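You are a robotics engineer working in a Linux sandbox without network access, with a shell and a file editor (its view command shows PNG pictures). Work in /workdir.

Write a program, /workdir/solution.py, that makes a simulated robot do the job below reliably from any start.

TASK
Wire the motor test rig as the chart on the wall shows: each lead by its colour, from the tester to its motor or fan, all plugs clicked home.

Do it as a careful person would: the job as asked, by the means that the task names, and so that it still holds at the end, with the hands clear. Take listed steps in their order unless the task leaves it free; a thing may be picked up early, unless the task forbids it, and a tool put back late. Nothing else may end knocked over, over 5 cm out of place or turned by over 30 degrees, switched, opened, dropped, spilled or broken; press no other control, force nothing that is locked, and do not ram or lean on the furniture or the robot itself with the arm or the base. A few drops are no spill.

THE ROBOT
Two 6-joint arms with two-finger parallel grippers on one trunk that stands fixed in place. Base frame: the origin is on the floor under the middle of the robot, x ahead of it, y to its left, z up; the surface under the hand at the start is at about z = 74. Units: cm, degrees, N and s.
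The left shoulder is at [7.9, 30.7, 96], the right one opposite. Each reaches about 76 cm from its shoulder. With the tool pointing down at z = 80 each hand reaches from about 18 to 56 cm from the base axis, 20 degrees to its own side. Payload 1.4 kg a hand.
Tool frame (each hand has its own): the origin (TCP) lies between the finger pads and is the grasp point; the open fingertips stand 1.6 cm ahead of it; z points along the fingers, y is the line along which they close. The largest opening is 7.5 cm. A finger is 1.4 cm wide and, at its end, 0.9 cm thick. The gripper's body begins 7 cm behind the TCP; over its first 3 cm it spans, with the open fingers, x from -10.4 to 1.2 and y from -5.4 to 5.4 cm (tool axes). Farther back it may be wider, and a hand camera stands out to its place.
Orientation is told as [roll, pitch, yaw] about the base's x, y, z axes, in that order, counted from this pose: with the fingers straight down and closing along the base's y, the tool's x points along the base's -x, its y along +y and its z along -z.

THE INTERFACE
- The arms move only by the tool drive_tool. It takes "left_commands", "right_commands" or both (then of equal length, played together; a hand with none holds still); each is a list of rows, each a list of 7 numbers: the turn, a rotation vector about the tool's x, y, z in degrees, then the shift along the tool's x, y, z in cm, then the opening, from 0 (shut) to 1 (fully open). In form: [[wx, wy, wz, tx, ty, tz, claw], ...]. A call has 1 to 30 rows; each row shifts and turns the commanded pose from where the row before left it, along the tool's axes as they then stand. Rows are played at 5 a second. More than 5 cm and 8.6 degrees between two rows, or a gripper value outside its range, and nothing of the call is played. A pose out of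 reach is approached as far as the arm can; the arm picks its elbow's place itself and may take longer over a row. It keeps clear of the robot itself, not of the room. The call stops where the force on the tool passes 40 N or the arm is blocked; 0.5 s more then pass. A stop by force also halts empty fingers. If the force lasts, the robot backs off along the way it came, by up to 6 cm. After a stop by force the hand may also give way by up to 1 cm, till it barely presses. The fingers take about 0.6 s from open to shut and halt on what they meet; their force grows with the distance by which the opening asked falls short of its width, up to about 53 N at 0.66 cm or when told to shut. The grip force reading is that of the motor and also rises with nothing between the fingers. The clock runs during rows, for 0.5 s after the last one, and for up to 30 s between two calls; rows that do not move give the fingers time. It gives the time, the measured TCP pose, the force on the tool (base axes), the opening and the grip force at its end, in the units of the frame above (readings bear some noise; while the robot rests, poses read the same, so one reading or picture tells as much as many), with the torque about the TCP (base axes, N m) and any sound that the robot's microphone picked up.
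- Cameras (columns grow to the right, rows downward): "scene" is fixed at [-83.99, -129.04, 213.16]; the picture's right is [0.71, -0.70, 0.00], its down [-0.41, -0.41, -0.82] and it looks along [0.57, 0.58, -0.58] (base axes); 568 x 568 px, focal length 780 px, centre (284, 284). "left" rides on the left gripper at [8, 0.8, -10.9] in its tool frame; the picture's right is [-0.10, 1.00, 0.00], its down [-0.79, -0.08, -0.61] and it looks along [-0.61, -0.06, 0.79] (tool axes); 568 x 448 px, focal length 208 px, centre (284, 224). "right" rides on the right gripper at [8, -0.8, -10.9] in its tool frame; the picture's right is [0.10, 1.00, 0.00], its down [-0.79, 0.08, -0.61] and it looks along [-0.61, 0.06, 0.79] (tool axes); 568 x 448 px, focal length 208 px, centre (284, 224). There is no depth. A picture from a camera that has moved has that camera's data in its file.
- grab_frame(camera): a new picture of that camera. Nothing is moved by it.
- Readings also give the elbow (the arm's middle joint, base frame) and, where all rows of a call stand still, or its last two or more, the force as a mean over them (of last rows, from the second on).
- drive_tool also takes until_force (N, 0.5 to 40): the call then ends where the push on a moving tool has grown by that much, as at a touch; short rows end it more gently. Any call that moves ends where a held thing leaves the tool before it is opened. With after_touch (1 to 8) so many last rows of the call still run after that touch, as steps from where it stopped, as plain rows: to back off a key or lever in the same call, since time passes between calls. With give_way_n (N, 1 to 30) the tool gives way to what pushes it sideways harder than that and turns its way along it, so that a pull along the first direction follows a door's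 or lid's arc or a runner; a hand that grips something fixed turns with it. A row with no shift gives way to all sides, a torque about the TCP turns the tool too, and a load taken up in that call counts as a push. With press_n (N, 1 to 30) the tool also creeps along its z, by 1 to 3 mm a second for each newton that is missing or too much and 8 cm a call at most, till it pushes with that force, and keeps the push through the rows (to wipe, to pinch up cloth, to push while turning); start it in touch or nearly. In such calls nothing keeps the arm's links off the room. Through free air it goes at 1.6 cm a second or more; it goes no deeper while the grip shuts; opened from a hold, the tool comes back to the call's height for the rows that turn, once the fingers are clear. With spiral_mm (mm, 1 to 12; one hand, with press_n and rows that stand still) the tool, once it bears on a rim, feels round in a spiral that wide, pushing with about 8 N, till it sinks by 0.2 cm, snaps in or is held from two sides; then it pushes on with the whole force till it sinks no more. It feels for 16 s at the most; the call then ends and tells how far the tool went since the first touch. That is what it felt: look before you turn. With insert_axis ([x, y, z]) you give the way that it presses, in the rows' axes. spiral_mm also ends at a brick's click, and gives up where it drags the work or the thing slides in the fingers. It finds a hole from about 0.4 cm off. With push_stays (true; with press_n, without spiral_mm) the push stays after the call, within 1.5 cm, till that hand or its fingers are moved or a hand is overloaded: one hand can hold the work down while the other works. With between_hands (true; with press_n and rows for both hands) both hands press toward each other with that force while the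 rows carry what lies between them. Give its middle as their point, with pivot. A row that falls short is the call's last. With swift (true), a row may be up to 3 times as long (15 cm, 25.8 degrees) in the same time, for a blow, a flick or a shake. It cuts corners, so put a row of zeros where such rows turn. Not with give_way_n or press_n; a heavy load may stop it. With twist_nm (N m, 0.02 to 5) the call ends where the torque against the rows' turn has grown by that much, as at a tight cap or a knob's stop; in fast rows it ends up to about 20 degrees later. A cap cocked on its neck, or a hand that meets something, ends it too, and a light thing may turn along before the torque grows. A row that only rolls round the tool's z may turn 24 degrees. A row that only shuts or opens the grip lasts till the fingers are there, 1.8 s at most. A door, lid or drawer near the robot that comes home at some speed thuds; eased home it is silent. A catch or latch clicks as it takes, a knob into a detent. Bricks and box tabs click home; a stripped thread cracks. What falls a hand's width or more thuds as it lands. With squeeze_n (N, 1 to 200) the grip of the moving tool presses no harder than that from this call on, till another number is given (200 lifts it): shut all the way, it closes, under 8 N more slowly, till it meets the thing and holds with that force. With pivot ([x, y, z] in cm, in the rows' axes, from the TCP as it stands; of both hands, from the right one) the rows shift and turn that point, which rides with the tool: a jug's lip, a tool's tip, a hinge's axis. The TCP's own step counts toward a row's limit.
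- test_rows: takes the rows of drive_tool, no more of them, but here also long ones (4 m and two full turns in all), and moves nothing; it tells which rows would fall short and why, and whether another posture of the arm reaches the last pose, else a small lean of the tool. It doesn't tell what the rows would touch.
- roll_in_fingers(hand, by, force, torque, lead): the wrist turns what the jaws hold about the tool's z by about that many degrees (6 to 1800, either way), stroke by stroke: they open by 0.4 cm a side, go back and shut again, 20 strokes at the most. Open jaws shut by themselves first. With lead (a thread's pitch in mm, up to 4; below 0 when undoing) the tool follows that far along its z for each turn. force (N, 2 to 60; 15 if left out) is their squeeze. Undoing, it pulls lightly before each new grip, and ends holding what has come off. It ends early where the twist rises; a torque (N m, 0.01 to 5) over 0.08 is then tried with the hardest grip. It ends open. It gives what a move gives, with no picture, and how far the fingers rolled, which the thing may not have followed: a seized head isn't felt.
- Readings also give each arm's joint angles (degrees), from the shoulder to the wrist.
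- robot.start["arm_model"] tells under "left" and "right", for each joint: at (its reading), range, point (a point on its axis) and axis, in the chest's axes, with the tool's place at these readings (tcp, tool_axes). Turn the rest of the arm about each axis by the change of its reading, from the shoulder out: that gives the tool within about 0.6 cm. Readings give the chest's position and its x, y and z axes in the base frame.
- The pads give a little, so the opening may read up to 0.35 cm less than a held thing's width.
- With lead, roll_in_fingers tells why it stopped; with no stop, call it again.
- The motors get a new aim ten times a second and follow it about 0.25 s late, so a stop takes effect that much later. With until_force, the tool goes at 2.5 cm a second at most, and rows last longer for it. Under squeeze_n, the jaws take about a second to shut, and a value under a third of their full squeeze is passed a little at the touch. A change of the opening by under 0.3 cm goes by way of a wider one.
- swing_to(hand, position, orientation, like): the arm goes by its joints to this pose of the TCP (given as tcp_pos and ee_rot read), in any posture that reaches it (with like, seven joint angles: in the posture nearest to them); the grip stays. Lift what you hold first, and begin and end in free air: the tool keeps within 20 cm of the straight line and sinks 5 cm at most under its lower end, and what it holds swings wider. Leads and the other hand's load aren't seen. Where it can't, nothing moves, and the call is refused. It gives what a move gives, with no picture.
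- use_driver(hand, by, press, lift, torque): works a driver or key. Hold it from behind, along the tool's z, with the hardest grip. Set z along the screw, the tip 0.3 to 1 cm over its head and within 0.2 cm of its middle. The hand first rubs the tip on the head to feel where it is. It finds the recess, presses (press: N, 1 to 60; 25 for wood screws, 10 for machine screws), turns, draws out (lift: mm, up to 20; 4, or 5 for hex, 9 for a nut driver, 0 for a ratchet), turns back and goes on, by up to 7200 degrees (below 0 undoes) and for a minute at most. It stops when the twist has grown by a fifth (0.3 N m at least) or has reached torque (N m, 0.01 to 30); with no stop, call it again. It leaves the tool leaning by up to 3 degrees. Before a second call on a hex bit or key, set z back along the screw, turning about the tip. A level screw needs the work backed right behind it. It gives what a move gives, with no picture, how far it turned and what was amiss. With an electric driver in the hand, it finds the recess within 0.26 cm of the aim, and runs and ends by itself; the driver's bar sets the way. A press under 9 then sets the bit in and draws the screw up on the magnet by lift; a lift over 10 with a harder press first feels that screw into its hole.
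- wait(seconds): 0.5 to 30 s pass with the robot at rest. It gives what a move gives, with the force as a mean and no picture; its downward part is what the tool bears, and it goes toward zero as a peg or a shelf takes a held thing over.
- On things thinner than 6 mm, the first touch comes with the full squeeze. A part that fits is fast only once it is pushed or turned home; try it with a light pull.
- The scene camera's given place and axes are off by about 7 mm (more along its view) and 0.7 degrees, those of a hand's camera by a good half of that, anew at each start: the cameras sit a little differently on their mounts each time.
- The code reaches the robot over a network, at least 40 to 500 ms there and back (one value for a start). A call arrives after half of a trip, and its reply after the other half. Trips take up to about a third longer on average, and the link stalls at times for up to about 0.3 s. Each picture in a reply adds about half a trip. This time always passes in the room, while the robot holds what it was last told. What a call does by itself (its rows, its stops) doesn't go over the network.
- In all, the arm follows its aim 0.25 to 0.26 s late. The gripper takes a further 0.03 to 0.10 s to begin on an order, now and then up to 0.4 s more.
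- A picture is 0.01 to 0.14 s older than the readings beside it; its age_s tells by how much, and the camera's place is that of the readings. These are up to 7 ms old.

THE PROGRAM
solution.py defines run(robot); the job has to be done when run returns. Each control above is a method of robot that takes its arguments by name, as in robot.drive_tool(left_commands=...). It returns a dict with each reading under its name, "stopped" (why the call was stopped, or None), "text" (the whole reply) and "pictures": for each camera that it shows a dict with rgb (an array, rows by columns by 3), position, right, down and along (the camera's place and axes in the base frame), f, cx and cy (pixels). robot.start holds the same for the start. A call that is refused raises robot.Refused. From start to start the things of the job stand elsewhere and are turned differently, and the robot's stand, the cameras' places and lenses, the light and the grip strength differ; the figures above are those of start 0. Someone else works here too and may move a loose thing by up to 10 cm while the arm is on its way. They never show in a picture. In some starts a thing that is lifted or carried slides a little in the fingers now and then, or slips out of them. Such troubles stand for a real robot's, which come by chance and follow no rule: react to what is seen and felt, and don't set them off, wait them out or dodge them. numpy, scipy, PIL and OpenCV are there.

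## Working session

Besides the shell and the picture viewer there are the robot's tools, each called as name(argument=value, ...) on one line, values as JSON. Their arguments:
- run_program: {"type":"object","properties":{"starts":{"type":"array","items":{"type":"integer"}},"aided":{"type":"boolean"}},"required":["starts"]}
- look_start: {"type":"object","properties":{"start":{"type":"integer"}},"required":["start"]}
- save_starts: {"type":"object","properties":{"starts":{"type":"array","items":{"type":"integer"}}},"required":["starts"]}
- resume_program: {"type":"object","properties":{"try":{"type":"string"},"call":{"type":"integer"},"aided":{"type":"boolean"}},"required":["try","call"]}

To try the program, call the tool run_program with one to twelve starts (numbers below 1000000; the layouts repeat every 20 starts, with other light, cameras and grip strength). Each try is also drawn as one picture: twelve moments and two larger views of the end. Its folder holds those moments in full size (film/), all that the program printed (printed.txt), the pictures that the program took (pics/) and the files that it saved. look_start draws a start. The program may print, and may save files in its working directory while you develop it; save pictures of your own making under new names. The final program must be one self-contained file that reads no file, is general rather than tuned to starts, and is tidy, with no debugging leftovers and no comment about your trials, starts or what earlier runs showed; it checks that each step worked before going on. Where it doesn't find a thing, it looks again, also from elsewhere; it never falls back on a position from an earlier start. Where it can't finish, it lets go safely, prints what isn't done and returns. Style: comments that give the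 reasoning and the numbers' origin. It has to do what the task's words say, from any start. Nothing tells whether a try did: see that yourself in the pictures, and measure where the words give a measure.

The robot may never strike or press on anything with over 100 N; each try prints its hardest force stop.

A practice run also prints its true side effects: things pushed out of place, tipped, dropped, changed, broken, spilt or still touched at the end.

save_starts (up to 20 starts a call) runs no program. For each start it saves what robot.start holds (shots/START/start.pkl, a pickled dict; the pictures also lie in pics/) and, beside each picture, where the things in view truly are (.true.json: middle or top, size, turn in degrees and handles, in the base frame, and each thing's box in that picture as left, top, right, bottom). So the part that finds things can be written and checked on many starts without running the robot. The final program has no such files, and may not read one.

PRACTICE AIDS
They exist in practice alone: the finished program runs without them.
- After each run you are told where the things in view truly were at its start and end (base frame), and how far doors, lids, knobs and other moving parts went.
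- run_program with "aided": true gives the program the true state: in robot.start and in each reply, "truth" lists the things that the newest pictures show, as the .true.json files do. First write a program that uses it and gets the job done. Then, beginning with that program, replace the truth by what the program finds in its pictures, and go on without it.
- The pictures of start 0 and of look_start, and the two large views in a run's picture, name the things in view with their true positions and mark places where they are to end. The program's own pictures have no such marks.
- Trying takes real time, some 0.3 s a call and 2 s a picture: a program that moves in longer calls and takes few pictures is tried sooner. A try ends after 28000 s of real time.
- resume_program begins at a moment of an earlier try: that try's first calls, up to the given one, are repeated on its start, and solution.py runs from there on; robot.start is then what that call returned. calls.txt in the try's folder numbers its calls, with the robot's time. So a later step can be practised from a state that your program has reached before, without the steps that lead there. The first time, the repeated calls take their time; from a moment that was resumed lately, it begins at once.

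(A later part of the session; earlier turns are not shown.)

View /workdir/view/a.png

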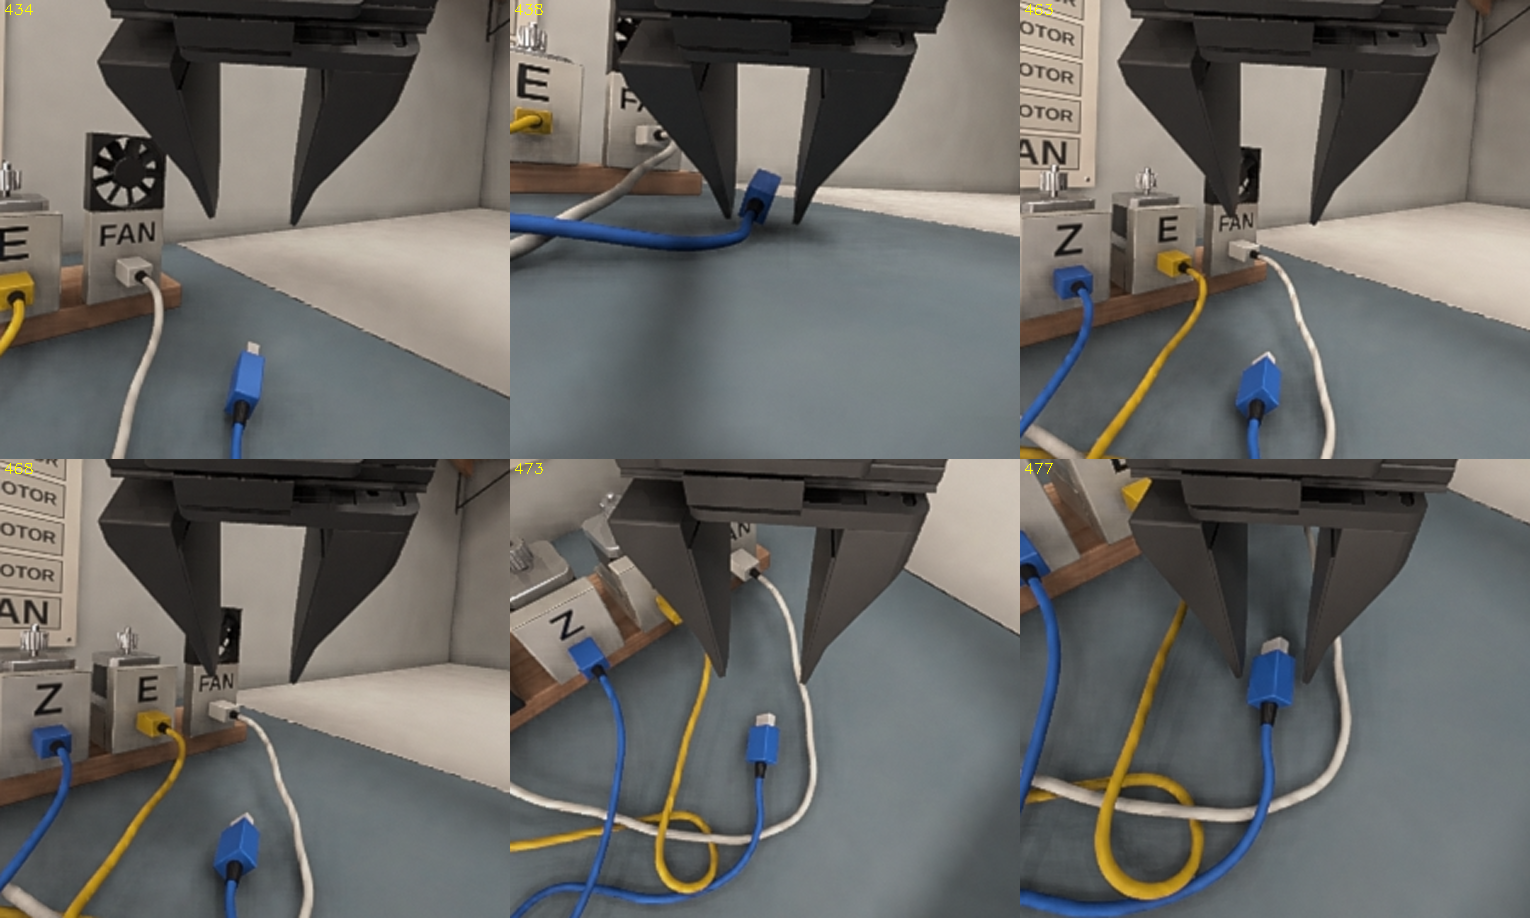

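```bash
cd /workdir && ls && wc -l src/*.py && cat mk.sh && cat src/a_vision.py
```

```text
ba0.py
ba1.py
ba2.py
ba3.py
c1.py
c10.py
c11.py
c12.py
c2.py
c3.py
c4.py
c4b.py
c5.py
c6.py
c7.py
c8.py
c9.py
cal1.pkl
cases.pkl
det.py
ds.py
dv.py
edg.py
exp1.py
exp2.py
exp3.py
exp4.py
exp5.py
exp6.py
exp7.py
f.sh
h1.py
hs.py
ih.py
inhand.pkl
ins.py
k1.py
k2.py
k3.py
ld.py
lf.sh
lib0.py
m1.py
m2.py
m3.py
mk.sh
mont.py
montage.py
mp.py
p1.py
p2.py
picks.pkl
pics
pk.py
pk2.py
plugs4.pkl
pr.py
prof.out
prof.py
r1.py
reg4.pkl
rigm.py
runs
shots
solution.py
src
src_v1
src_v2
src_v3
src_v4
start0
sv.py
t1.py
t2.py
t3.py
t4.py
top.py
top2.py
true4.pkl
view
z1.py
   765 src/a_vision.py
   310 src/b_arm.py
   740 src/c_job.py
    97 src/dev.py
  1912 total
#!/bin/bash
cd /workdir
if [ "$1" = final ]; then cat src/a_vision.py src/b_arm.py src/c_job.py > solution.py; else cat src/a_vision.py src/b_arm.py src/c_job.py src/dev.py $1 > solution.py; fi
python3 -m pyflakes solution.py 2>/dev/null; python3 -c "import solution"
import heapq
import itertools
from collections import Counter, namedtuple
from functools import lru_cache

import cv2
import numpy as np
from scipy import ndimage
from scipy.spatial import ConvexHull
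from scipy.spatial.transform import Rotation

# --------------------------------------------------------------------------
# Poses: 4 x 4 matrices, cm and degrees. "Rig frame": the origin is the middle
# of the tester's Z socket, x goes into the sockets, y to the left, z up.
# --------------------------------------------------------------------------


def pose(xyz=(0, 0, 0), roll=0.0, pitch=0.0, yaw=0.0):
    T = np.eye(4)
    T[:3, :3] = Rotation.from_euler("xyz", [roll, pitch, yaw], degrees=True).as_matrix()
    T[:3, 3] = xyz
    return T


def from_step(step):
    """The pose for a shift (cm) and a rotation vector (degrees)."""
    T = np.eye(4)
    T[:3, :3] = cv2.Rodrigues(np.radians(np.asarray(step[3:], float)))[0]
    T[:3, 3] = step[:3]
    return T


def to_step(T):
    return np.r_[T[:3, 3], Rotation.from_matrix(T[:3, :3]).as_rotvec(degrees=True)]


def inv(T):
    out = np.eye(4)
    out[:3, :3] = T[:3, :3].T
    out[:3, 3] = -T[:3, 3] @ T[:3, :3]
    return out


def apply(T, points):
    return np.asarray(points, float) @ T[:3, :3].T + T[:3, 3]


def shifted(T, xyz):
    return pose(xyz) @ T


def heading(T):
    return np.degrees(np.arctan2(T[1, 0], T[0, 0]))


def level(T):
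    return pose(T[:3, 3], yaw=heading(T))


def dip(T):
    """By how many degrees the x axis points down."""
    return -np.degrees(np.arcsin(np.clip(T[2, 0], -1, 1)))


def wrap(degrees):
    return (degrees + 180) % 360 - 180


def jacobian(function, x, h=1e-3):
    at = function(x)
    return at, np.array([(function(x + d) - at) / h for d in np.eye(len(x)) * h]).T


def ramp(value, zero, one):
    return np.clip((value - zero) / (one - zero), 0, 1)


DOWN = pose(pitch=180)  # the tool's axes at ee_rot = [0, 0, 0]

# --------------------------------------------------------------------------
# The things of the job
# --------------------------------------------------------------------------

CHANNELS = ("X", "Y", "Z", "E", "FAN")  # the chart's rows, from the top
COLOURS = ("red", "green", "blue", "yellow", "white")

# The rig is one rigid unit. All ten sockets lie in its front plane (x = 0) at
# one height; these are their y, and the cap height of the label over each.
SOCKETS = {
    ("tester", "X"): (7.41, 1.60), ("tester", "Y"): (3.70, 1.60), ("tester", "Z"): (0.0, 1.60),
    ("tester", "E"): (-3.70, 1.60), ("tester", "FAN"): (-7.41, 1.06),
    ("load", "X"): (22.24, 1.79), ("load", "Y"): (14.78, 1.79), ("load", "Z"): (-14.76, 1.86),
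    ("load", "E"): (-21.31, 1.86), ("load", "FAN"): (-27.87, 1.41),
}
LABEL_Z = 2.26  # the labels' middle over the sockets' middle
MAT_Z = -4.05   # the mat that the leads lie on
RIG_TOP = 3.7   # the top of the tester and of the motors' plates
WALL_X = 18.0   # the wall with the chart; only the scale of the chart's picture depends on it

# A plug, in its own frame (x toward the nose, origin in the body's middle).
BODY = (2.2, 1.6, 1.2)
NOSE = (0.8, 1.1, 0.6)
BOOT = 0.9      # the black cone behind the body
CABLE = 0.4     # thickness

# The labels' bold sans letters as outlines, in hundredths of their height.
GLYPHS = {
    "X": [[(74, 0), (49, 40), (23, 0), (1, 0), (36, 53), (4, 100), (26, 100), (49, 65), (71, 100),
           (93, 100), (62, 53), (96, 0)]],
    "Y": [[(59, 41), (59, 0), (38, 0), (38, 41), (2, 100), (24, 100), (48, 58), (73, 100), (95, 100)]],
    "Z": [[(85, 0), (4, 0), (4, 15), (58, 84), (10, 84), (10, 100), (82, 100), (82, 85), (28, 16), (85, 16)]],
    "E": [[(10, 0), (10, 100), (88, 100), (88, 84), (31, 84), (31, 59), (84, 59), (84, 43), (31, 43),
           (31, 16), (91, 16), (91, 0)]],
    "FAN": [[(31, 84), (31, 53), (82, 53), (82, 37), (31, 37), (31, 0), (10, 0), (10, 100), (83, 100), (83, 84)],
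            [(161, 0), (152, 26), (114, 26), (105, 0), (84, 0), (121, 100), (146, 100), (182, 0)],
            [(133, 85), (119, 41), (148, 41)],
            [(256, 0), (214, 75), (214, 0), (195, 0), (195, 100), (219, 100), (262, 25), (262, 100),
             (281, 100), (281, 0)]],
}

# The right hand's open fingers as its camera sees their outline (tool frame);
# the left hand is its mirror image.
FINGER_OUTLINE = [
    [(0.65, 6.21, -5.99), (0.61, 3.68, 1.33)],
    [(0.45, 3.75, 1.46), (-0.72, 3.70, 1.28), (-4.30, 3.91, -2.72)],
    [(0.34, -6.20, -6.78), (0.47, -6.11, -4.98), (0.53, -4.47, -1.20), (0.47, -4.02, 1.58)],
    [(0.32, -3.75, 1.67), (-1.01, -3.70, 0.99), (-3.83, -3.84, -2.34)],
]
# A hull round one finger (y counted outward from its pad) and round the palm.
FINGER_HULL = [(0.55, 0, 1.7), (-0.9, 0, 1.5), (0.55, 0.35, 1.7), (-0.9, 0.35, 1.5), (0.6, 2.45, -4.9),
               (1.0, 0, -6.8), (-8.0, 0, -6.8), (1.0, 2.6, -6.8), (-8.0, 2.6, -6.8)]
PALM_HULL = list(itertools.product((-10.4, 1.3), (-5.6, 5.6), (-14.0, -6.4)))
OPENING = 7.5


class Solid:
    """A convex body: its corners, faces and edges."""

    def __init__(self, corners, creased=True):
        self.corners = np.array(corners, float)
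        hull = ConvexHull(self.corners)
        self.faces = hull.equations
        self.creased = creased
        self.edges = [(*np.delete(triangle, k), i, j)
                      for i, (triangle, neighbours) in enumerate(zip(hull.simplices, hull.neighbors))
                      for k, j in enumerate(neighbours)
                      if j > i and self.faces[i, :3] @ self.faces[j, :3] < 0.9999]

    def hides(self, points, eye):
        a = points @ self.faces[:, :3].T + self.faces[:, 3]
        b = self.faces[:, :3] @ eye + self.faces[:, 3]
        t = a / np.where(abs(a - b) < 1e-9, 1e-9, a - b)
        return np.where(a > b, t, 0).max(1).clip(0) < np.where(a < b, t, 1).min(1).clip(None, 1) - 1e-4


def block(x0, x1, width, height):
    return Solid(list(itertools.product((x0, x1), (-width / 2, width / 2), (-height / 2, height / 2))))


def cone(x0, r0, x1, r1):
    return Solid([(x, r * np.cos(a), r * np.sin(a)) for x, r in ((x0, r0), (x1, r1))
                  for a in np.arange(12) * np.pi / 6], creased=False)


HALF = BODY[0] / 2
TIP = HALF + NOSE[0]
LYING_Z = MAT_Z + BODY[2] / 2
# The body's rounded edges draw its outline in, most where it meets its own shadow.
PLUG_PARTS = (block(-HALF + 0.01, HALF - 0.01, BODY[1] - 0.03, BODY[2] - 0.1),
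              block(HALF, TIP, NOSE[1], NOSE[2]),
              cone(-HALF, 0.37, -HALF - BOOT, 0.26))
PLUG_CORNERS = np.vstack([part.corners for part in PLUG_PARTS])
PLUG_ROOM = block(-HALF - 0.15, TIP + 0.15, BODY[1] + 0.3, BODY[2] + 0.3)
CABLE_START = cone(-HALF - BOOT, 0.3, -HALF - BOOT - 3, 0.5)  # widens, as the cable may bend

# --------------------------------------------------------------------------
# Pictures
# --------------------------------------------------------------------------


class View:
    """A hand camera's picture and that camera's pose `cam` in the rig frame."""

    def __init__(self, picture, cam):
        self.rgb = np.asarray(picture["rgb"])
        self.f = picture["f"]
        self.centre = np.array([picture["cx"], picture["cy"]]) - 0.5
        self.cam = cam
        self.grey = self.rgb.astype(np.float32).mean(2)
        # The root evens out the contrast of edges in light and in shade.
        self.even = np.sqrt(self.rgb.astype(np.float32) * 255)
        self.free = np.ones(self.grey.shape, np.uint8)  # 0 where the hand is in the way
        self.located = False
        self._likeness = None

    @property
    def eye(self):
        return self.cam[:3, 3]

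    def depth(self, points):
        return (np.asarray(points) - self.eye) @ self.cam[:3, 2]

    def pixels(self, points, cam=None):
        cam = self.cam if cam is None else cam
        c = (np.asarray(points) - cam[:3, 3]) @ cam[:3, :3]
        return c[..., :2] / np.maximum(c[..., 2:], 1e-2) * self.f + self.centre

    def inside(self, uv, margin=2):
        h, w = self.grey.shape
        return (uv > margin).all(-1) & (uv < (w - 1 - margin, h - 1 - margin)).all(-1)

    def on_plane(self, uv, axis, level, cam=None):
        """Where the rays through these pixels meet the plane point[axis] = level."""
        cam = self.cam if cam is None else cam
        uv = np.asarray(uv, float)
        rays = np.concatenate([(uv - self.centre) / self.f, np.ones(uv.shape[:-1] + (1,))], -1) @ cam[:3, :3].T
        along = rays[..., axis:axis + 1]
        return cam[:3, 3] + rays * (level - cam[axis, 3]) / np.where(abs(along) < 1e-6, 1e-6, along)

    def cover(self, points, margin=2):
        hull = cv2.convexHull(self.pixels(points).round().astype(np.int32))
        cv2.fillConvexPoly(self.free, hull, 0)
        cv2.polylines(self.free, [hull], True, 0, 2 * margin)

    def sample(self, image, uv, how=cv2.INTER_CUBIC):
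        uv = np.clip(uv, -1e4, 1e4).astype(np.float32)
        return cv2.remap(image, uv[..., 0], uv[..., 1], how, borderMode=cv2.BORDER_REPLICATE)

    def front_patch(self, middle, shape, pitch):
        """A square-on picture of the rig's front plane, and which of it is seen."""
        y, z = np.meshgrid(middle[1] - (np.arange(shape[1]) - (shape[1] - 1) / 2) * pitch,
                           middle[2] - (np.arange(shape[0]) - (shape[0] - 1) / 2) * pitch)
        uv = self.pixels(np.stack([0 * y, y, z], -1))
        return self.sample(self.grey, uv), self.inside(uv) & (self.sample(self.free, uv, cv2.INTER_NEAREST) > 0)

    def front_pixel_size(self, middle):
        spans = self.pixels(middle + np.array([[0, 0.1, 0], [0, 0, 0.1]])) - self.pixels(middle)
        return 0.1 / np.sqrt(abs(np.linalg.det(spans)) + 1e-6)

    @property
    def likeness(self):
        """For each lead colour, and for "dark", how much each pixel looks like it (0 to 1).

        Colours go by ratios of channels, which shade leaves alone; the limits lie between
        the leads' dyes and the nearest other thing (the wooden board, the blue-grey mat).
        White and dark go by the brightness against the surroundings."""
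        if self._likeness is None:
            rgb = self.rgb.astype(np.float32) + 4
            r, g, b = cv2.split(rgb)
            low, high = rgb.min(2), rgb.max(2)

            def around(a):
                small = cv2.resize(a, None, fx=0.25, fy=0.25, interpolation=cv2.INTER_AREA)
                return cv2.resize(cv2.medianBlur(small.clip(1, 255).astype(np.uint8), 25), a.shape[::-1])

            self._likeness = {
                "red": ramp(1 - np.maximum(g, b) / r, 0.4, 0.6),
                "green": ramp(1 - np.maximum(r, b) / g, 0.1, 0.25),
                "blue": ramp(1 - np.maximum(r, g) / b, 0.24, 0.4),
                "yellow": ramp(1 - b / np.minimum(r, g), 0.42, 0.65) * ramp(g / r, 0.55, 0.65),
                "white": ramp(low / around(low), 1.15, 1.5) * ramp(low / high, 0.6, 0.7),
                "dark": ramp(high / around(high), 0.75, 0.5),
            }
        return self._likeness


def robust_fit(misses, start, spread, weights, scale, group=1):
    """Least squares with a prior (zero mean, covariance `spread`) in which misses beyond
    `scale` count less and less. Gives the result, its covariance and each miss's weight."""
    x, prior = np.array(start, float), np.linalg.inv(spread)
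    trust = np.ones(len(weights))
    for round_ in range(5):
        r, J = jacobian(misses, x)
        if round_:
            trust = np.repeat(1 / (1 + (r.reshape(-1, group) ** 2).sum(1) / scale ** 2), group)
        w = weights * trust
        information = J.T @ (J * w[:, None]) + prior
        x -= np.linalg.solve(information, J.T @ (w * r) + prior @ x)
    return x, np.linalg.inv(information), trust[::group]


def find_edges(view, ends, reach):
    """For short lines in the picture, the nearest strong edge within `reach` pixels across
    each: a point on it, the line's normal and how clear the edge is (0 to 1)."""
    along = ends[:, 1] - ends[:, 0]
    normal = along[:, ::-1] * [1, -1] / np.linalg.norm(along, axis=1, keepdims=True)
    across = np.arange(-reach - 1, reach + 1.01, 0.5)
    uv = (ends[:, None, None, 0] + np.linspace(0, 1, 5)[:, None, None] * along[:, None, None]
          + across[:, None] * normal[:, None, None])
    profile = view.sample(view.even, uv.reshape(-1, len(across), 2)).reshape(len(ends), 5, -1, 3).mean(1)
    slope = np.linalg.norm(profile[:, 2:] - profile[:, :-2], axis=2)
    across, mid = across[2:-2], slope[:, 1:-1]
    score = ((mid >= slope[:, :-2]) & (mid >= slope[:, 2:])) * np.sqrt(mid) * np.exp(-0.5 * (across / reach) ** 2)
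    k, i = score.argmax(1), np.arange(len(ends))
    a, b, c = slope[i, k], slope[i, k + 1], slope[i, k + 2]
    offset = np.clip(across[k] + 0.25 * (a - c) / np.minimum(a - 2 * b + c, -1e-6), -reach, reach)
    clear = b / (b + 8) * (score.max(1) > 0) * view.inside(ends.mean(1))  # 8: a few times the grain
    return ends.mean(1) + normal * offset[:, None], normal, clear


def split(a, b, count):
    """An edge in `count` pieces, without its ends, where other edges blur in."""
    t = np.linspace(0.08, 0.92, count + 1)[:, None]
    points = np.asarray(a) * (1 - t) + np.asarray(b) * t
    return np.stack([points[:-1], points[1:]], 1)


# --------------------------------------------------------------------------
# Where the camera is: on the hand (by the fingers), to the rig (by the labels)
# --------------------------------------------------------------------------


def find_mount(view, mirror):
    """The camera's true pose in the tool frame from the open fingers' outline, or None.
    Here view.cam is the given pose in the tool frame."""
    given = view.cam
    lines = [np.array(line) * [1, mirror, 1] for line in FINGER_OUTLINE]
    pieces = np.vstack([split(a, b, max(2, int(np.linalg.norm(view.pixels(a) - view.pixels(b)) / 7)))
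                        for line in lines for a, b in zip(line, line[1:])])
    middles = pieces.mean(1)
    along = np.diff(view.pixels(pieces), axis=1)[:, 0]
    normal = along[:, ::-1] * [1, -1] / np.linalg.norm(along, axis=1, keepdims=True)
< truncated lines 414-596 >
    nose and a black boot, shifted by up to `slack` cm: its misfit (0: perfect, 1: nothing
    there), the pixel that its middle then has, and the pose."""
    middle, per_cm = view.pixels(poses[0][:3, 3]), view.f / max(view.depth(poses[0][:3, 3]), 3)
    zoom = min(1, 7 / per_cm)   # 7 pixels a centimetre are enough
    ring = 0.3 * per_cm * zoom  # a rim round the plug must be free of it
    corners = (view.pixels(np.array([apply(T, PLUG_CORNERS) for T in poses])) - middle) * zoom
    half = int(min(np.abs(corners).max() + ring, 30)) + 2
    size, white, slack = 2 * half + 1, 255 * (colour == "white"), int(np.ceil(slack * per_cm * zoom))
    drawings = []
    for T, points in zip(poses, np.round((((corners + half + 0.5) * 3 - 0.5) * 4).clip(-8000, 8000)).astype(np.int32)):
        body, nose, boot = map(cv2.convexHull, np.split(points, (8, 16)))
        parts = [(nose, (white, 255, 0, 255)), (body, (255, white, 0, 255)), (boot, (0, 0, 255, 255))]
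        fine = np.zeros((3 * size, 3 * size, 4), np.uint8)  # the three colours, and what counts
        cv2.polylines(fine, [body, nose, boot], True, (0, 0, 0, 255), max(1, int(6 * ring)), shift=2)
        for hull, paint in parts[::-1 if apply(inv(T), view.eye)[0] > 0 else 1]:
            cv2.fillConvexPoly(fine, hull, paint, shift=2)
        drawings.append(cv2.resize(fine, (size, size), interpolation=cv2.INTER_AREA))
    drawings = np.float32(drawings).transpose(0, 3, 1, 2) / 255
    model = drawings[:, :3].reshape(len(poses), -1)
    weight = (drawings[:, 3:] * np.float32([1, 0.6, 0.6])[:, None, None]).reshape(len(poses), -1)
    uv = middle + (np.dstack(np.indices((size + 2 * slack,) * 2)[::-1]) - half - slack) / zoom
    patch = np.dstack([view.sample(view.likeness[name], uv, cv2.INTER_LINEAR) for name in (colour, "white", "dark")])
    shown = np.lib.stride_tricks.sliding_window_view(patch, (size, size), (0, 1)).reshape(-1, model.shape[1])
    misfit = 1 + (shown ** 2 @ weight.T - 2 * (shown @ (weight * model).T)) / (weight * model ** 2).sum(1)
    row, column, best = np.unravel_index(misfit.argmin(), (2 * slack + 1, 2 * slack + 1, len(poses)))
    return float(misfit.min()), middle + (np.array([column, row]) - slack) / zoom, poses[best]


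class Plug:
    """A plug as seen: its colour, pose and how well it matched (good from about 0.2 up)."""

    def __init__(self, colour, T, score):
        self.colour, self.T, self.score = colour, T, score

    @property
    def place(self):
        return self.T[:3, 3]

    @property
    def on_side(self):
        return abs(self.T[2, 1]) > abs(self.T[2, 2])


# Roll and pitch in which a plug is looked for: flat or on its side, else propped up by a cable.
LYING = ((0, 0), (90, 0))
PROPPED = ((0, 20), (90, 20), (0, -15), (45, 20), (-45, 20), (0, 45), (90, 45))
CLEAR_DIP = 6.0  # a picture tells a plug's dip to some 3 degrees; twice that is surely there


def match_plug(view, colour, uv, roll, pitch):
    """The plug that best fits the picture near this pixel, resting on the mat in about this attitude."""
    height = MAT_Z - apply(pose(roll=roll, pitch=pitch), PLUG_CORNERS)[:, 2].min()
    place = view.on_plane(uv, 2, height)
    misfit, uv, T = colour_match(view, colour, [pose(place, roll, pitch, yaw) for yaw in range(0, 360, 15)], 0.8)
    T = shifted(T, view.on_plane(uv, 2, height) - place)
    if misfit > 0.7:
        return Plug(colour, T, -misfit)
    turns = (12, 12, 12) if (roll, pitch) in PROPPED else (3, 12, 3) if roll else (3, 3, 12)
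    T, fit = fit_plug(view, T, (0.6, 0.6, 0.6, *turns))
    return Plug(colour, T, fit - colour_match(view, colour, [T])[0])


def find_plugs(view, colour, count=2, near=None):
    """The plugs of this colour that lie on the bench, the clearest first. `count` are expected;
    with `near`, within 2.5 cm of that place."""
    ground = view.on_plane(np.dstack(np.indices(view.grey.shape)[::-1]), 2, LYING_Z)
    depth = view.depth(ground)
    bench = (depth > 3) & (depth < 55) & (ground[..., 0] < 0.5) & (ground[..., 0] > -45) & (view.free > 0)
    # Plugs are where the colour is thicker than a cable (radius 0.2) can be.
    blob = ((view.likeness[colour] > 0.5) & bench).astype(np.uint8)
    radius = cv2.distanceTransform(blob, cv2.DIST_L2, 5) * depth / view.f
    cores, number = ndimage.label(radius > 0.42)
    found = []
    for core in (cores == k for k in range(1, number + 1)):
        place = np.average(ground[core], 0, radius[core] ** 4)
        if radius[core].max() < 1.8 and (near is None or np.linalg.norm((place - near)[:2]) < 2.5):
            uv = view.pixels(place)
            found.append((max((match_plug(view, colour, uv, *attitude) for attitude in LYING), key=score), uv))
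    plugs = []
    for rank, (plug, uv) in enumerate(sorted(found, key=lambda pair: -pair[0].score)):
        if rank < count and -0.8 < plug.score < 0.35 and np.linalg.norm(plug.place - view.eye) < 28:
            propped = max((match_plug(view, colour, uv, *attitude) for attitude in PROPPED), key=score)
            plug = propped if propped.score > plug.score + 0.06 else plug
        if plug.score > 0 and view.inside(view.pixels(plug.place), 6):
            plugs.append(plug)
    return distinct(plugs, 1.4)


def score(plug):
    return plug.score


def distinct(plugs, apart):
    """The plugs by falling score, without those that repeat a better one."""
    plugs = sorted(plugs, key=score, reverse=True)
    return [plug for k, plug in enumerate(plugs)
            if all(np.linalg.norm(plug.place - better.place) > apart for better in plugs[:k])]


def follow_plug(view, plug, spread):
    """A plug that was seen a moment ago, in a new view; None if it is gone. In the hand's
    shadow white looks like any grey, so that plug is known by its edges alone."""
    _, uv, _ = colour_match(view, plug.colour, [plug.T], 0.6)
    ray = np.r_[(uv - view.centre) / view.f, 1]
    centred = shifted(plug.T, apply(view.cam, ray * view.depth(plug.place)) - plug.place)
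    T, fit = max((fit_plug(view, plug.T, spread, to_step(inv(plug.T) @ start)) for start in (plug.T, centred)),
                 key=lambda result: result[1])
    coloured = plug.colour == "white" or colour_share(view, plug.colour, T) > 0.25
    return Plug(plug.colour, T, fit) if fit > 0.3 and coloured else None


def triangulate(plug, sightings):
    """The plug, moved to where the lines of sight (eye, place) meet. One picture tells the line
    to 0.8 mm, but the distance only to 4 mm, as bright plugs look larger and dark ones smaller.
    That the plug rests on the mat, or a little over it, settles what the lines leave open."""
    resting = MAT_Z + (-(PLUG_CORNERS @ plug.T[2, :3]).min() if abs(dip(plug.T)) > CLEAR_DIP
                       else BODY[2 - plug.on_side] / 2)
    weights, places = [np.diag([0, 0, 1 / 0.2 ** 2])], [(0, 0, resting)]
    for eye, place in sightings:
        along = (place - eye) / np.linalg.norm(place - eye)
        weights.append((np.eye(3) - np.outer(along, along)) / 0.08 ** 2)
        places.append(place)
    place = np.linalg.solve(sum(weights), np.einsum("nij,nj->i", weights, places))
    return Plug(plug.colour, shifted(plug.T, place - plug.place), plug.score)


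def colour_share(view, colour, T):
    """How much of the body's outline at pose T is filled with this colour."""
    inner = np.array(list(itertools.product(np.linspace(-0.42, 0.42, 5), repeat=3))) * BODY
    return view.sample(view.likeness[colour], view.pixels(apply(T, inner))[None], cv2.INTER_LINEAR).mean()


# --------------------------------------------------------------------------
# Cables
# --------------------------------------------------------------------------


class Bench:
    """The bench from above, each place from the nearest view: where each lead's cable shows."""

    PITCH = 0.1
    PLACES = np.stack(np.meshgrid(np.arange(-30, -0.5, PITCH), np.arange(-46, 48, PITCH), MAT_Z + CABLE / 2,
                                  indexing="ij"), -1)[:, :, 0]
    # A thin cable blurs with the mat, but the way in which it shifts the mat's colour stays.
    # These are its angles in the plane of (red - green, yellow - blue).
    HUES = {"red": (-20, 45), "yellow": (50, 105), "green": (120, 190), "blue": (210, 285)}

    def __init__(self, views, plugs, older=None):
        """What these views don't show is kept from the `older` map."""
        self.views, self.plugs = views, plugs
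        self.masks = {colour: older.masks[colour].copy() if older else np.zeros(self.PLACES.shape[:2], np.uint8)
                      for colour in COLOURS}
        nearest = np.full(self.PLACES.shape[:2], 45.0)  # farther off, a cable is under two pixels wide
        for view in views:
            uv, distance = view.pixels(self.PLACES), np.linalg.norm(self.PLACES - view.eye, axis=2)
            better = (distance < nearest) & view.inside(uv) & (view.sample(view.free, uv, cv2.INTER_NEAREST) > 0)
            nearest[better] = distance[better]
            rgb = view.sample(view.rgb, uv, cv2.INTER_LINEAR)
            r, g, b = cv2.split(np.log((rgb + 8.0) / (cv2.medianBlur(rgb, 39) + 8.0)))  # 39: over twice a plug
            shift = r - g + 1j * ((r + g) / 2 - b)
            strength = {colour: abs(shift) * ((np.angle(shift, deg=True) - low) % 360 < high - low)
                        for colour, (low, high) in self.HUES.items()}
            strength["white"] = 1.7 * np.min([r, g, b], 0)
            for plug in plugs:
                for colour, part in ((plug.colour, PLUG_ROOM), ("white", PLUG_PARTS[1])):
                    outline = view.on_plane(view.pixels(apply(plug.T, part.corners)), 2, MAT_Z + CABLE / 2)
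                    hull = cv2.convexHull(np.array(self.cells(outline)[::-1], np.int32).T.copy())
                    cv2.fillConvexPoly(strength[colour], hull, 0)
                    cv2.polylines(strength[colour], [hull], True, 0, 4)
            for colour, s in strength.items():  # half the peak is where a blurred line truly ends
                self.masks[colour][better] = ((s > 0.22) & (s > 0.45 * cv2.dilate(s, np.ones((7, 7)))))[better]
        self.fresh = nearest < 45
        self.seen = self.fresh | (older.seen if older else False)

    def cells(self, points):
        cells = np.round((points - self.PLACES[0, 0])[:, :2] / self.PITCH).astype(int)
        return tuple(cells.clip(0, np.subtract(self.PLACES.shape[:2], 1)).T)

    def taken(self, points, colours=COLOURS):
        """The share of these places on the bench that leads of these colours take up."""
        return np.max([self.masks[colour][self.cells(points)] for colour in colours], 0).mean()

    def hanging(self, points, colours):
        """The same for places in the air, by the nearest view that shows most of them."""
        for view in sorted(self.views, key=lambda view: np.linalg.norm(view.eye - points.mean(0))):
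            uv = view.pixels(points)[None]
            seen = view.inside(uv) & (view.sample(view.free, uv, cv2.INTER_NEAREST) > 0)
            if colours and seen.mean() > 0.7:
                return np.max([view.sample(view.likeness[c], uv, cv2.INTER_LINEAR) > 0.3 for c in colours], 0)[seen].mean()
        return 0.0

    def pieces(self, colour):
        """The parts of a lead's cable that were just seen, without specks."""
        labels, count = ndimage.label(self.masks[colour] & self.fresh, np.ones((3, 3)))
        sizes = np.bincount(labels.ravel()) * self.PITCH ** 2
        return [(labels == k).astype(np.uint8) for k in range(1, count + 1) if sizes[k] > 0.6]

    def stacked(self):
        """(upper, lower) for leads that cross: the upper one shows in a break of the lower."""
        disc = cv2.getStructuringElement(cv2.MORPH_ELLIPSE, (2 * round(1.1 / self.PITCH) + 1,) * 2)
        pieces, shown = {colour: self.pieces(colour) for colour in COLOURS}, Counter()
        for lower in COLOURS:
            breaks = sum(cv2.dilate(piece, disc) for piece in pieces[lower]) > 1
            for upper in set(COLOURS) - {lower}:
                shown[upper, lower] = np.sum(breaks * sum(pieces[upper])) * self.PITCH ** 2
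        return {pair for pair, size in shown.items() if size > 0.15 + shown[pair[::-1]]}

    def cable(self, colour):
        """Poses along a lead's cable, a centimetre apart, with x along it and toward the rig."""
        points = self.PLACES[sum(self.pieces(colour), 0 * self.masks[colour]) > 0]
        found = []
        for point in points[::7]:
            near = points[np.linalg.norm(points - point, axis=1) < 1.3]
            (across, along), axes = np.linalg.eigh(np.cov(near[:, :2].T) if len(near) > 5 else np.eye(2))
            middle = near.mean(0)
            if across < 0.05 and along > 0.4 and all(np.linalg.norm(middle - T[:3, 3]) > 1 for T in found):
                found.append(pose(middle, yaw=np.degrees(np.arctan(axes[1, 1] / (axes[0, 1] or 1e-9)))))
        return found


# --------------------------------------------------------------------------
# The chart
# --------------------------------------------------------------------------


def read_chart(view):
    """The lead colour of each of the chart's rows, or None.

    Each row has a level bar in its lead's colour, with a caption over it, from the tester's
    socket to the load of the same name. The four dyed bars are found by colour. The white one
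    fills the gap that they leave in the even spacing; with no gap it is the last if a caption
    stands under the lowest dyed bar, else the first."""
    step = 0.15
    y, z = np.meshgrid(np.arange(40, -40, -step), np.arange(42, -8, -step))
    uv = view.pixels(np.stack([0 * y + WALL_X, y, z], -1))
    seen = view.inside(uv) & (view.on_plane(uv, 0, 0.0)[..., 2] > RIG_TOP)  # lower rays show the rig
    dyed = [colour for colour in COLOURS if colour != "white"]
    bars = np.array([cv2.blur(view.sample(view.likeness[colour], uv, cv2.INTER_LINEAR) * seen, (7, 3))
                     for colour in dyed])
    columns = np.flatnonzero((bars.max(1) > 0.25).all(0))
    if len(columns) * step < 8:  # less might miss the captions
        return None
    rows = bars.argmax(1)[:, columns]
    middle = np.median(rows, 1)
    gaps = np.diff(np.sort(middle))
    spacing = np.median(gaps)
    if not 2 < spacing * step < 7 or abs(gaps / spacing - np.round(gaps / spacing)).max() > 0.25:
        return None
    slots = np.round((middle - middle.min()) / spacing).astype(int)
    if slots.max() == 3:
        strokes = cv2.blur(abs(cv2.Sobel(view.sample(view.grey, uv), -1, 1, 0)), (1, 5))
        lettering = strokes[(rows + round(0.55 * spacing)).clip(0, len(z) - 1), columns].mean(1)
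        share = lettering[slots == 3][0] / np.median(lettering[slots < 3])
        if 0.35 < share < 0.55:
            return None
        slots += share < 0.5
    if slots.max() > 4 or len(set(slots)) < 4:
        return None
    named = dict(zip(slots, dyed))
    return {channel: named.get(slot, "white") for slot, channel in enumerate(CHANNELS)}
```

```bash
cd /workdir && cat src/b_arm.py
```

```text
# --------------------------------------------------------------------------
# The arms
# --------------------------------------------------------------------------


class Chain:
    """An arm's six joints, from robot.start["arm_model"]."""

    def __init__(self, model, chest):
        self.used = [k for k, axis in enumerate(model["axis"]) if any(axis)]
        self.at, self.limits, axes, self.points = (np.array(model[key], float)[self.used]
                                                   for key in ("at", "range", "axis", "point"))
        self.axes = axes / np.linalg.norm(axes, axis=1, keepdims=True)
        self.chest = chest
        self.tool = pose(model["tcp"])
        self.tool[:3, :3] = Rotation.from_matrix(np.array(model["tool_axes"]).T).as_matrix()

    def forward(self, angles):
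        """The tool's pose, and how it shifts and turns for a degree of each joint."""
        T, axes, points = self.chest, [], []
        for axis, point, turn in zip(self.axes, self.points, angles - self.at):
            axes.append(T[:3, :3] @ axis)
            points.append(apply(T, point))
            step = from_step(np.r_[0, 0, 0, axis * turn])
            step[:3, 3] = point - step[:3, :3] @ point
            T = T @ step
        T = T @ self.tool
        return T, np.hstack([np.radians(np.cross(axes, T[:3, 3] - np.array(points))), axes]).T

    def inverse(self, T, angles=None):
        """The joint angles that come closest to T, and the miss that is left. The search starts
        at `angles`, or in the usual posture: turned toward T, elbow up, wrist straight."""
        if angles is None:
            dx, dy, _ = T[:3, 3] - apply(self.chest, self.points[0])
            toward = np.degrees(np.arctan2(dy, dx))
            angles = np.array([toward, 30, 110, 20, 90, wrap(toward - heading(T @ pose(yaw=90)) + 90)])
        for _ in range(30):
            now, J = self.forward(angles)
            miss = np.r_[T[:3, 3] - now[:3, 3], to_step(T @ inv(now))[3:]]
            if np.abs(miss).max() < 1e-5:
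                break
            step = np.linalg.solve(J.T @ J + 1e-4 * np.eye(6), J.T @ miss)
            angles = angles + step * min(1, 15 / np.abs(step).max())
        return angles, np.linalg.norm(miss)


class Estimate:
    """A Kalman filter for what stands between the readings and the rig: the rig's place
    (x, y, z, yaw in the base frame) and, for each arm, the six joints' zero errors and a
    remainder at the tool (sag, play) that holds only near where it was seen."""

    RIG, RIG_SPREAD = (50.0, 0.0, 78.0, 0.0), (6.0, 6.0, 0.3, 8.0)  # just ahead, on the bench
    JOINT_SPREAD = (1.0, 1.5, 1.5, 3.0, 2.0, 3.0)  # adds up to the "2 to 6 degrees" at the tool
    LOCAL_SPREAD = np.array([0.15] * 3 + [0.35] * 3)
    LOCAL_RANGE = 25.0  # cm (or twice as many degrees) of travel in which the remainder changes

    def __init__(self):
        self.x = np.r_[self.RIG, np.zeros(24)]
        self.P = np.diag(np.r_[self.RIG_SPREAD, np.tile(np.r_[self.JOINT_SPREAD, self.LOCAL_SPREAD], 2)] ** 2)

    @staticmethod
    def joints(arm):
        return slice(4 + 12 * arm.index, 10 + 12 * arm.index)

    @staticmethod
    def local(arm):
        return slice(10 + 12 * arm.index, 16 + 12 * arm.index)

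    @property
    def rig(self):
        return pose(self.x[:3], yaw=self.x[3])

    def tool(self, arm, angles, x=None):
        """The true tool pose in the rig frame when the joints read `angles`."""
        x = self.x if x is None else x
        return (inv(pose(x[:3], yaw=x[3])) @ arm.chain.forward(angles + x[self.joints(arm)])[0]
                @ from_step(x[self.local(arm)]))

    def angles(self, arm, tool):
        """The joint readings at which the tool truly has this pose, and the miss."""
        angles, miss = arm.chain.inverse(self.rig @ tool @ inv(from_step(self.x[self.local(arm)])))
        return angles - self.x[self.joints(arm)], miss

    def forget(self, arm, travel):
        keep, part = np.exp(-travel / self.LOCAL_RANGE), self.local(arm)
        self.x[part] *= keep
        self.P[part] *= keep
        self.P[:, part] *= keep
        self.P[part, part] += np.diag(self.LOCAL_SPREAD ** 2) * (1 - keep ** 2)

    def learn(self, arm, angles, view, filled, starts):
        """Locates the view and takes that in. Tells whether it worked."""
        expected = view.cam
        _, J = jacobian(lambda x: to_step(inv(expected) @ self.tool(arm, angles, x) @ arm.mount), self.x)
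        spread = J @ self.P @ J.T
        doubt = np.sqrt(np.trace(spread[:3, :3])) + 0.4 * np.sqrt(np.trace(spread[3:, 3:]))  # cm at the rig
        best = None
        for start in starts:
            view.cam = expected
            result = locate(view, spread, float(np.clip(2 * doubt, 1.0, 7.0)), filled, J[:, :4] @ start)
            if result and (best is None or result[2] > best[2]):
                best = result
                if best[2] >= 10:
                    break
        view.located = best is not None and best[2] >= (6 if doubt > 2 else 3)
        view.cam = expected
        if view.located:
            step, left, _ = best
            view.cam = expected @ from_step(step)
            gain = self.P @ J.T @ np.linalg.inv(spread)
            change = gain @ step
            for _ in range(3):  # the first corrections are too large for one linear step
                change += gain @ (step - to_step(inv(expected) @ self.tool(arm, angles, self.x + change) @ arm.mount))
            self.x = self.x + change
            self.P = self.P - gain @ (spread - left) @ gain.T
        return view.located


class Setback(Exception):
    """A step didn't work; the job goes on from a new look."""


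class Arm:
    """One arm with its camera. Poses are true poses in the rig frame unless named "read"."""

    YIELD = np.array([0.72] * 3 + [5.7] * 3)  # degrees per N m: the wrist's motors are much the softer

    def __init__(self, robot, side, estimate):
        self.robot, self.side, self.estimate = robot, side, estimate
        self.index, self.outward = (0, 1) if side == "left" else (1, -1)
        start = robot.start
        chest = pose(start["chest position"])
        chest[:3, :3] = Rotation.from_matrix(np.array(start["chest axes"]).T).as_matrix()
        self.chain = Chain(start["arm_model"][side], chest)
        self.heard = Counter()
        self.take(start)
        self.command = self.seen_from = self.read
        self.claw = 1.0
        self.given_mount = self.mount = inv(self.read) @ self.camera_of(start["pictures"][side])
        self.calibrated = self.adrift = False

    @staticmethod
    def camera_of(picture):
        T = pose(picture["position"])
        T[:3, :3] = Rotation.from_matrix(np.array([picture[key] for key in ("right", "down", "along")]).T).as_matrix()
        return T

    def listen(self, reply):
        """Counts a latch taking ("snap") and one being pulled open ("pop")."""
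        self.heard.update(word for word in ("snap", "pop") if word in str(reply.get("heard")))
        return reply

    def take(self, reply):
        self.listen(reply)
        self.width = reply[self.side + "_width"]
        self.bearing = reply[self.side + "_wrist_force"][2]  # N upward; friction alone gives up to 5
        self.posture = reply[self.side + "_joint angles"]
        self.angles = np.array(self.posture, float)[self.chain.used]
        self.set_read(pose(reply[self.side + "_tcp_pos"], *reply[self.side + "_ee_rot"]) @ DOWN)

    def set_read(self, read):
        self.read = read
        self.angles, _ = self.chain.inverse(read, self.angles)  # finer than the joints' own readings

    @property
    def tool(self):
        return self.estimate.tool(self, self.angles)

    def read_for(self, tool):
        angles, miss = self.estimate.angles(self, tool)
        return self.chain.forward(angles)[0] if miss < 0.01 else self.estimate.rig @ tool

    def strain(self, *tools):
        """0 for poses well within reach, up to 1 near a joint's limit or with the arm
        stretched (where the hand can't be steered finely), and infinite beyond."""
        worst = 0
        for tool in tools:
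            angles, miss = self.estimate.angles(self, tool)
            room = np.minimum(angles - self.chain.limits[:, 0], self.chain.limits[:, 1] - angles)
            room[2] = min(room[2], angles[2] - 35)  # under 35 degrees the elbow is nearly straight
            if miss > 0.01 or room.min() < 3:
                return np.inf
            worst = max(worst, ramp(room.min(), 18, 3))
        return worst

    def aloft(self, held, place):
        """The pose for a held plug at the height of `place`, with its lead hanging over that place,
        or None. The higher and farther off, the more the hand has to lean and to point away from
        the shoulder. The cable leaves the plug backward and comes down some 5.5 cm behind it."""
        dx, dy, _ = place - apply(inv(self.estimate.rig) @ self.chain.chest, self.chain.points[0])
        for share, lean in ((0.3, 55), (0.6, 60), (1, 70)):
            T = pose(pitch=-lean, yaw=share * np.degrees(np.arctan2(dy, dx))) @ DOWN @ held
            T[:3, 3] = place + 5.5 * T[:3, 0] * (1, 1, 0)
            if self.strain(T @ inv(held)) < 0.8:
                return T
        return None

    def rows(self, goals, step, turn):
        """Rows from the commanded pose along straight lines through these read poses."""
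        rows, start = [], self.command
        for goal in goals:
            rotation, shift = to_step(inv(start) @ goal)[3:], goal[:3, 3] - start[:3, 3]
            count = int(max(1, np.ceil(np.linalg.norm(shift) / step), np.ceil(np.linalg.norm(rotation) / turn)))
            for _ in range(count):
                row = np.r_[shift / count @ start[:3, :3], rotation / count]
                rows.append([*row[3:].tolist(), *row[:3].tolist(), self.claw])
                start = start @ from_step(row)
        return rows

    def can_go(self, *goals):
        """Whether the arm gets through these poses without meeting the robot or a limit."""
        rows = self.rows([self.read_for(goal) for goal in goals], 30, 60)
        reply = self.listen(self.robot.test_rows(**{self.side + "_commands": rows}))
        return "fall short" not in reply["text"]

    def drive(self, rows, **options):
        """Plays rows and keeps track of the commanded pose. Tells whether all went through."""
        for first in range(0, len(rows), 30):
            part = rows[first:first + 30]
            reply = self.robot.drive_tool(**{self.side + "_commands": part}, **options)
            self.take(reply)
            for row in part:
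                self.command = self.command @ from_step(row[3:6] + row[:3])
            if reply["stopped"] or "out of reach" in reply["text"] or "measured one" in reply["text"]:
                self.command, self.adrift = self.read, True
                return False
        return True

    def go_read(self, *goals, step=3.0, turn=6.0, **options):
        return self.drive(self.rows(goals, step, turn), **options)

    def go(self, *goals, **options):
        return self.go_read(*map(self.read_for, goals), **options)

    def station(self, place):
        """Goes to a place (x, y, z, lean) in free air, given in the base frame for the left arm;
        the right one mirrors it. After a stop the commanded pose is only roughly known, and a
        move by the joints sets it anew."""
        x, y, z, lean = place
        goal = pose((x, y * self.outward, z), pitch=-lean) @ DOWN
        if self.go_read(goal, step=4.0, turn=8.0) and self.adrift:
            try:
                self.take(self.robot.swing_to(hand=self.side, position=goal[:3, 3].tolist(), orientation=[0, -lean, 0],
                                              like=self.posture))
                self.adrift = False
            except self.robot.Refused:
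                pass

    def nudge(self, goal, **options):
        """Moves the command by what the tool is short of the goal, which makes up for friction."""
        return self.go_read(self.command @ inv(self.read) @ self.read_for(goal), step=1.0, **options)

    def rest(self, seconds):
        self.take(self.robot.wait(seconds=seconds))

    def grip(self, opening):
        self.claw = opening / OPENING
        self.drive([[0, 0, 0, 0, 0, 0, self.claw]])

    def braced(self, tool, point, force):
        """The read pose to ask for so that the tool stays at `tool` while it pushes toward the
        sockets with `force` at `point`: each joint is asked beyond by as much as it will yield."""
        angles, _ = self.estimate.angles(self, tool)
        _, J = self.chain.forward(angles)
        turn = self.estimate.rig[:3, :3]
        push, lever = turn[:, 0] * force, turn @ (point - tool[:3, 3])
        torques = (np.degrees(J[:3].T @ push) + J[3:].T @ np.cross(lever, push)) / 100  # N m
        return self.chain.forward(angles + self.YIELD * torques)[0]

    def press(self, way, home, point):
        """Slides through the poses `way`, then pushes toward `home` ever harder, till a latch is
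        heard (it takes 6 to 14 N) or the hand tips, as it does on a flat face. Tells whether it was."""
        lag, before = self.command @ inv(self.read), self.heard["snap"]
        going = self.go_read(*(lag @ self.read_for(T) for T in way), step=0.15)
        for force in (3, 6, 10, 14, 18):
            if going and self.heard["snap"] == before and np.linalg.norm(to_step(inv(home) @ self.tool)[3:]) < 3:
                going = self.go_read(lag @ self.braced(home, point, force), step=0.3, turn=1.0)
        self.go_read(lag @ self.read_for(home), step=0.6, turn=2.0)
        return self.heard["snap"] > before

    def picture(self):
        return self.listen(self.robot.grab_frame(camera=self.side))["pictures"][self.side]

    def calibrate(self):
        """Finds the camera's true mount from the fully open fingers."""
        self.rest(0.5)
        picture = self.picture()
        self.given_mount = inv(self.read) @ self.camera_of(picture)
        mount = find_mount(View(picture, self.given_mount), -self.outward)
        self.calibrated = mount is not None
        self.mount = mount if self.calibrated else self.given_mount

    def look(self, filled=(), held=None, starts=((0, 0, 0, 0),)):
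        """A new view, located by the rig's labels where they show."""
        picture = self.picture()
        self.set_read(self.camera_of(picture) @ inv(self.given_mount))
        moved = to_step(inv(self.seen_from) @ self.read)
        self.estimate.forget(self, 0.5 + np.linalg.norm(moved[:3]) + np.linalg.norm(moved[3:]) / 2)
        self.seen_from = self.read
        tool = self.tool
        view = View(picture, tool @ self.mount)
        for side in (1, -1):
            view.cover(apply(tool, (np.array(FINGER_HULL) + (0, self.width / 2, 0)) * (1, side, 1)))
        view.cover(apply(tool, PALM_HULL))
        if held is not None:
            view.cover(apply(tool @ held, PLUG_CORNERS))
        self.estimate.learn(self, self.angles, view, filled, starts)
        return view
```

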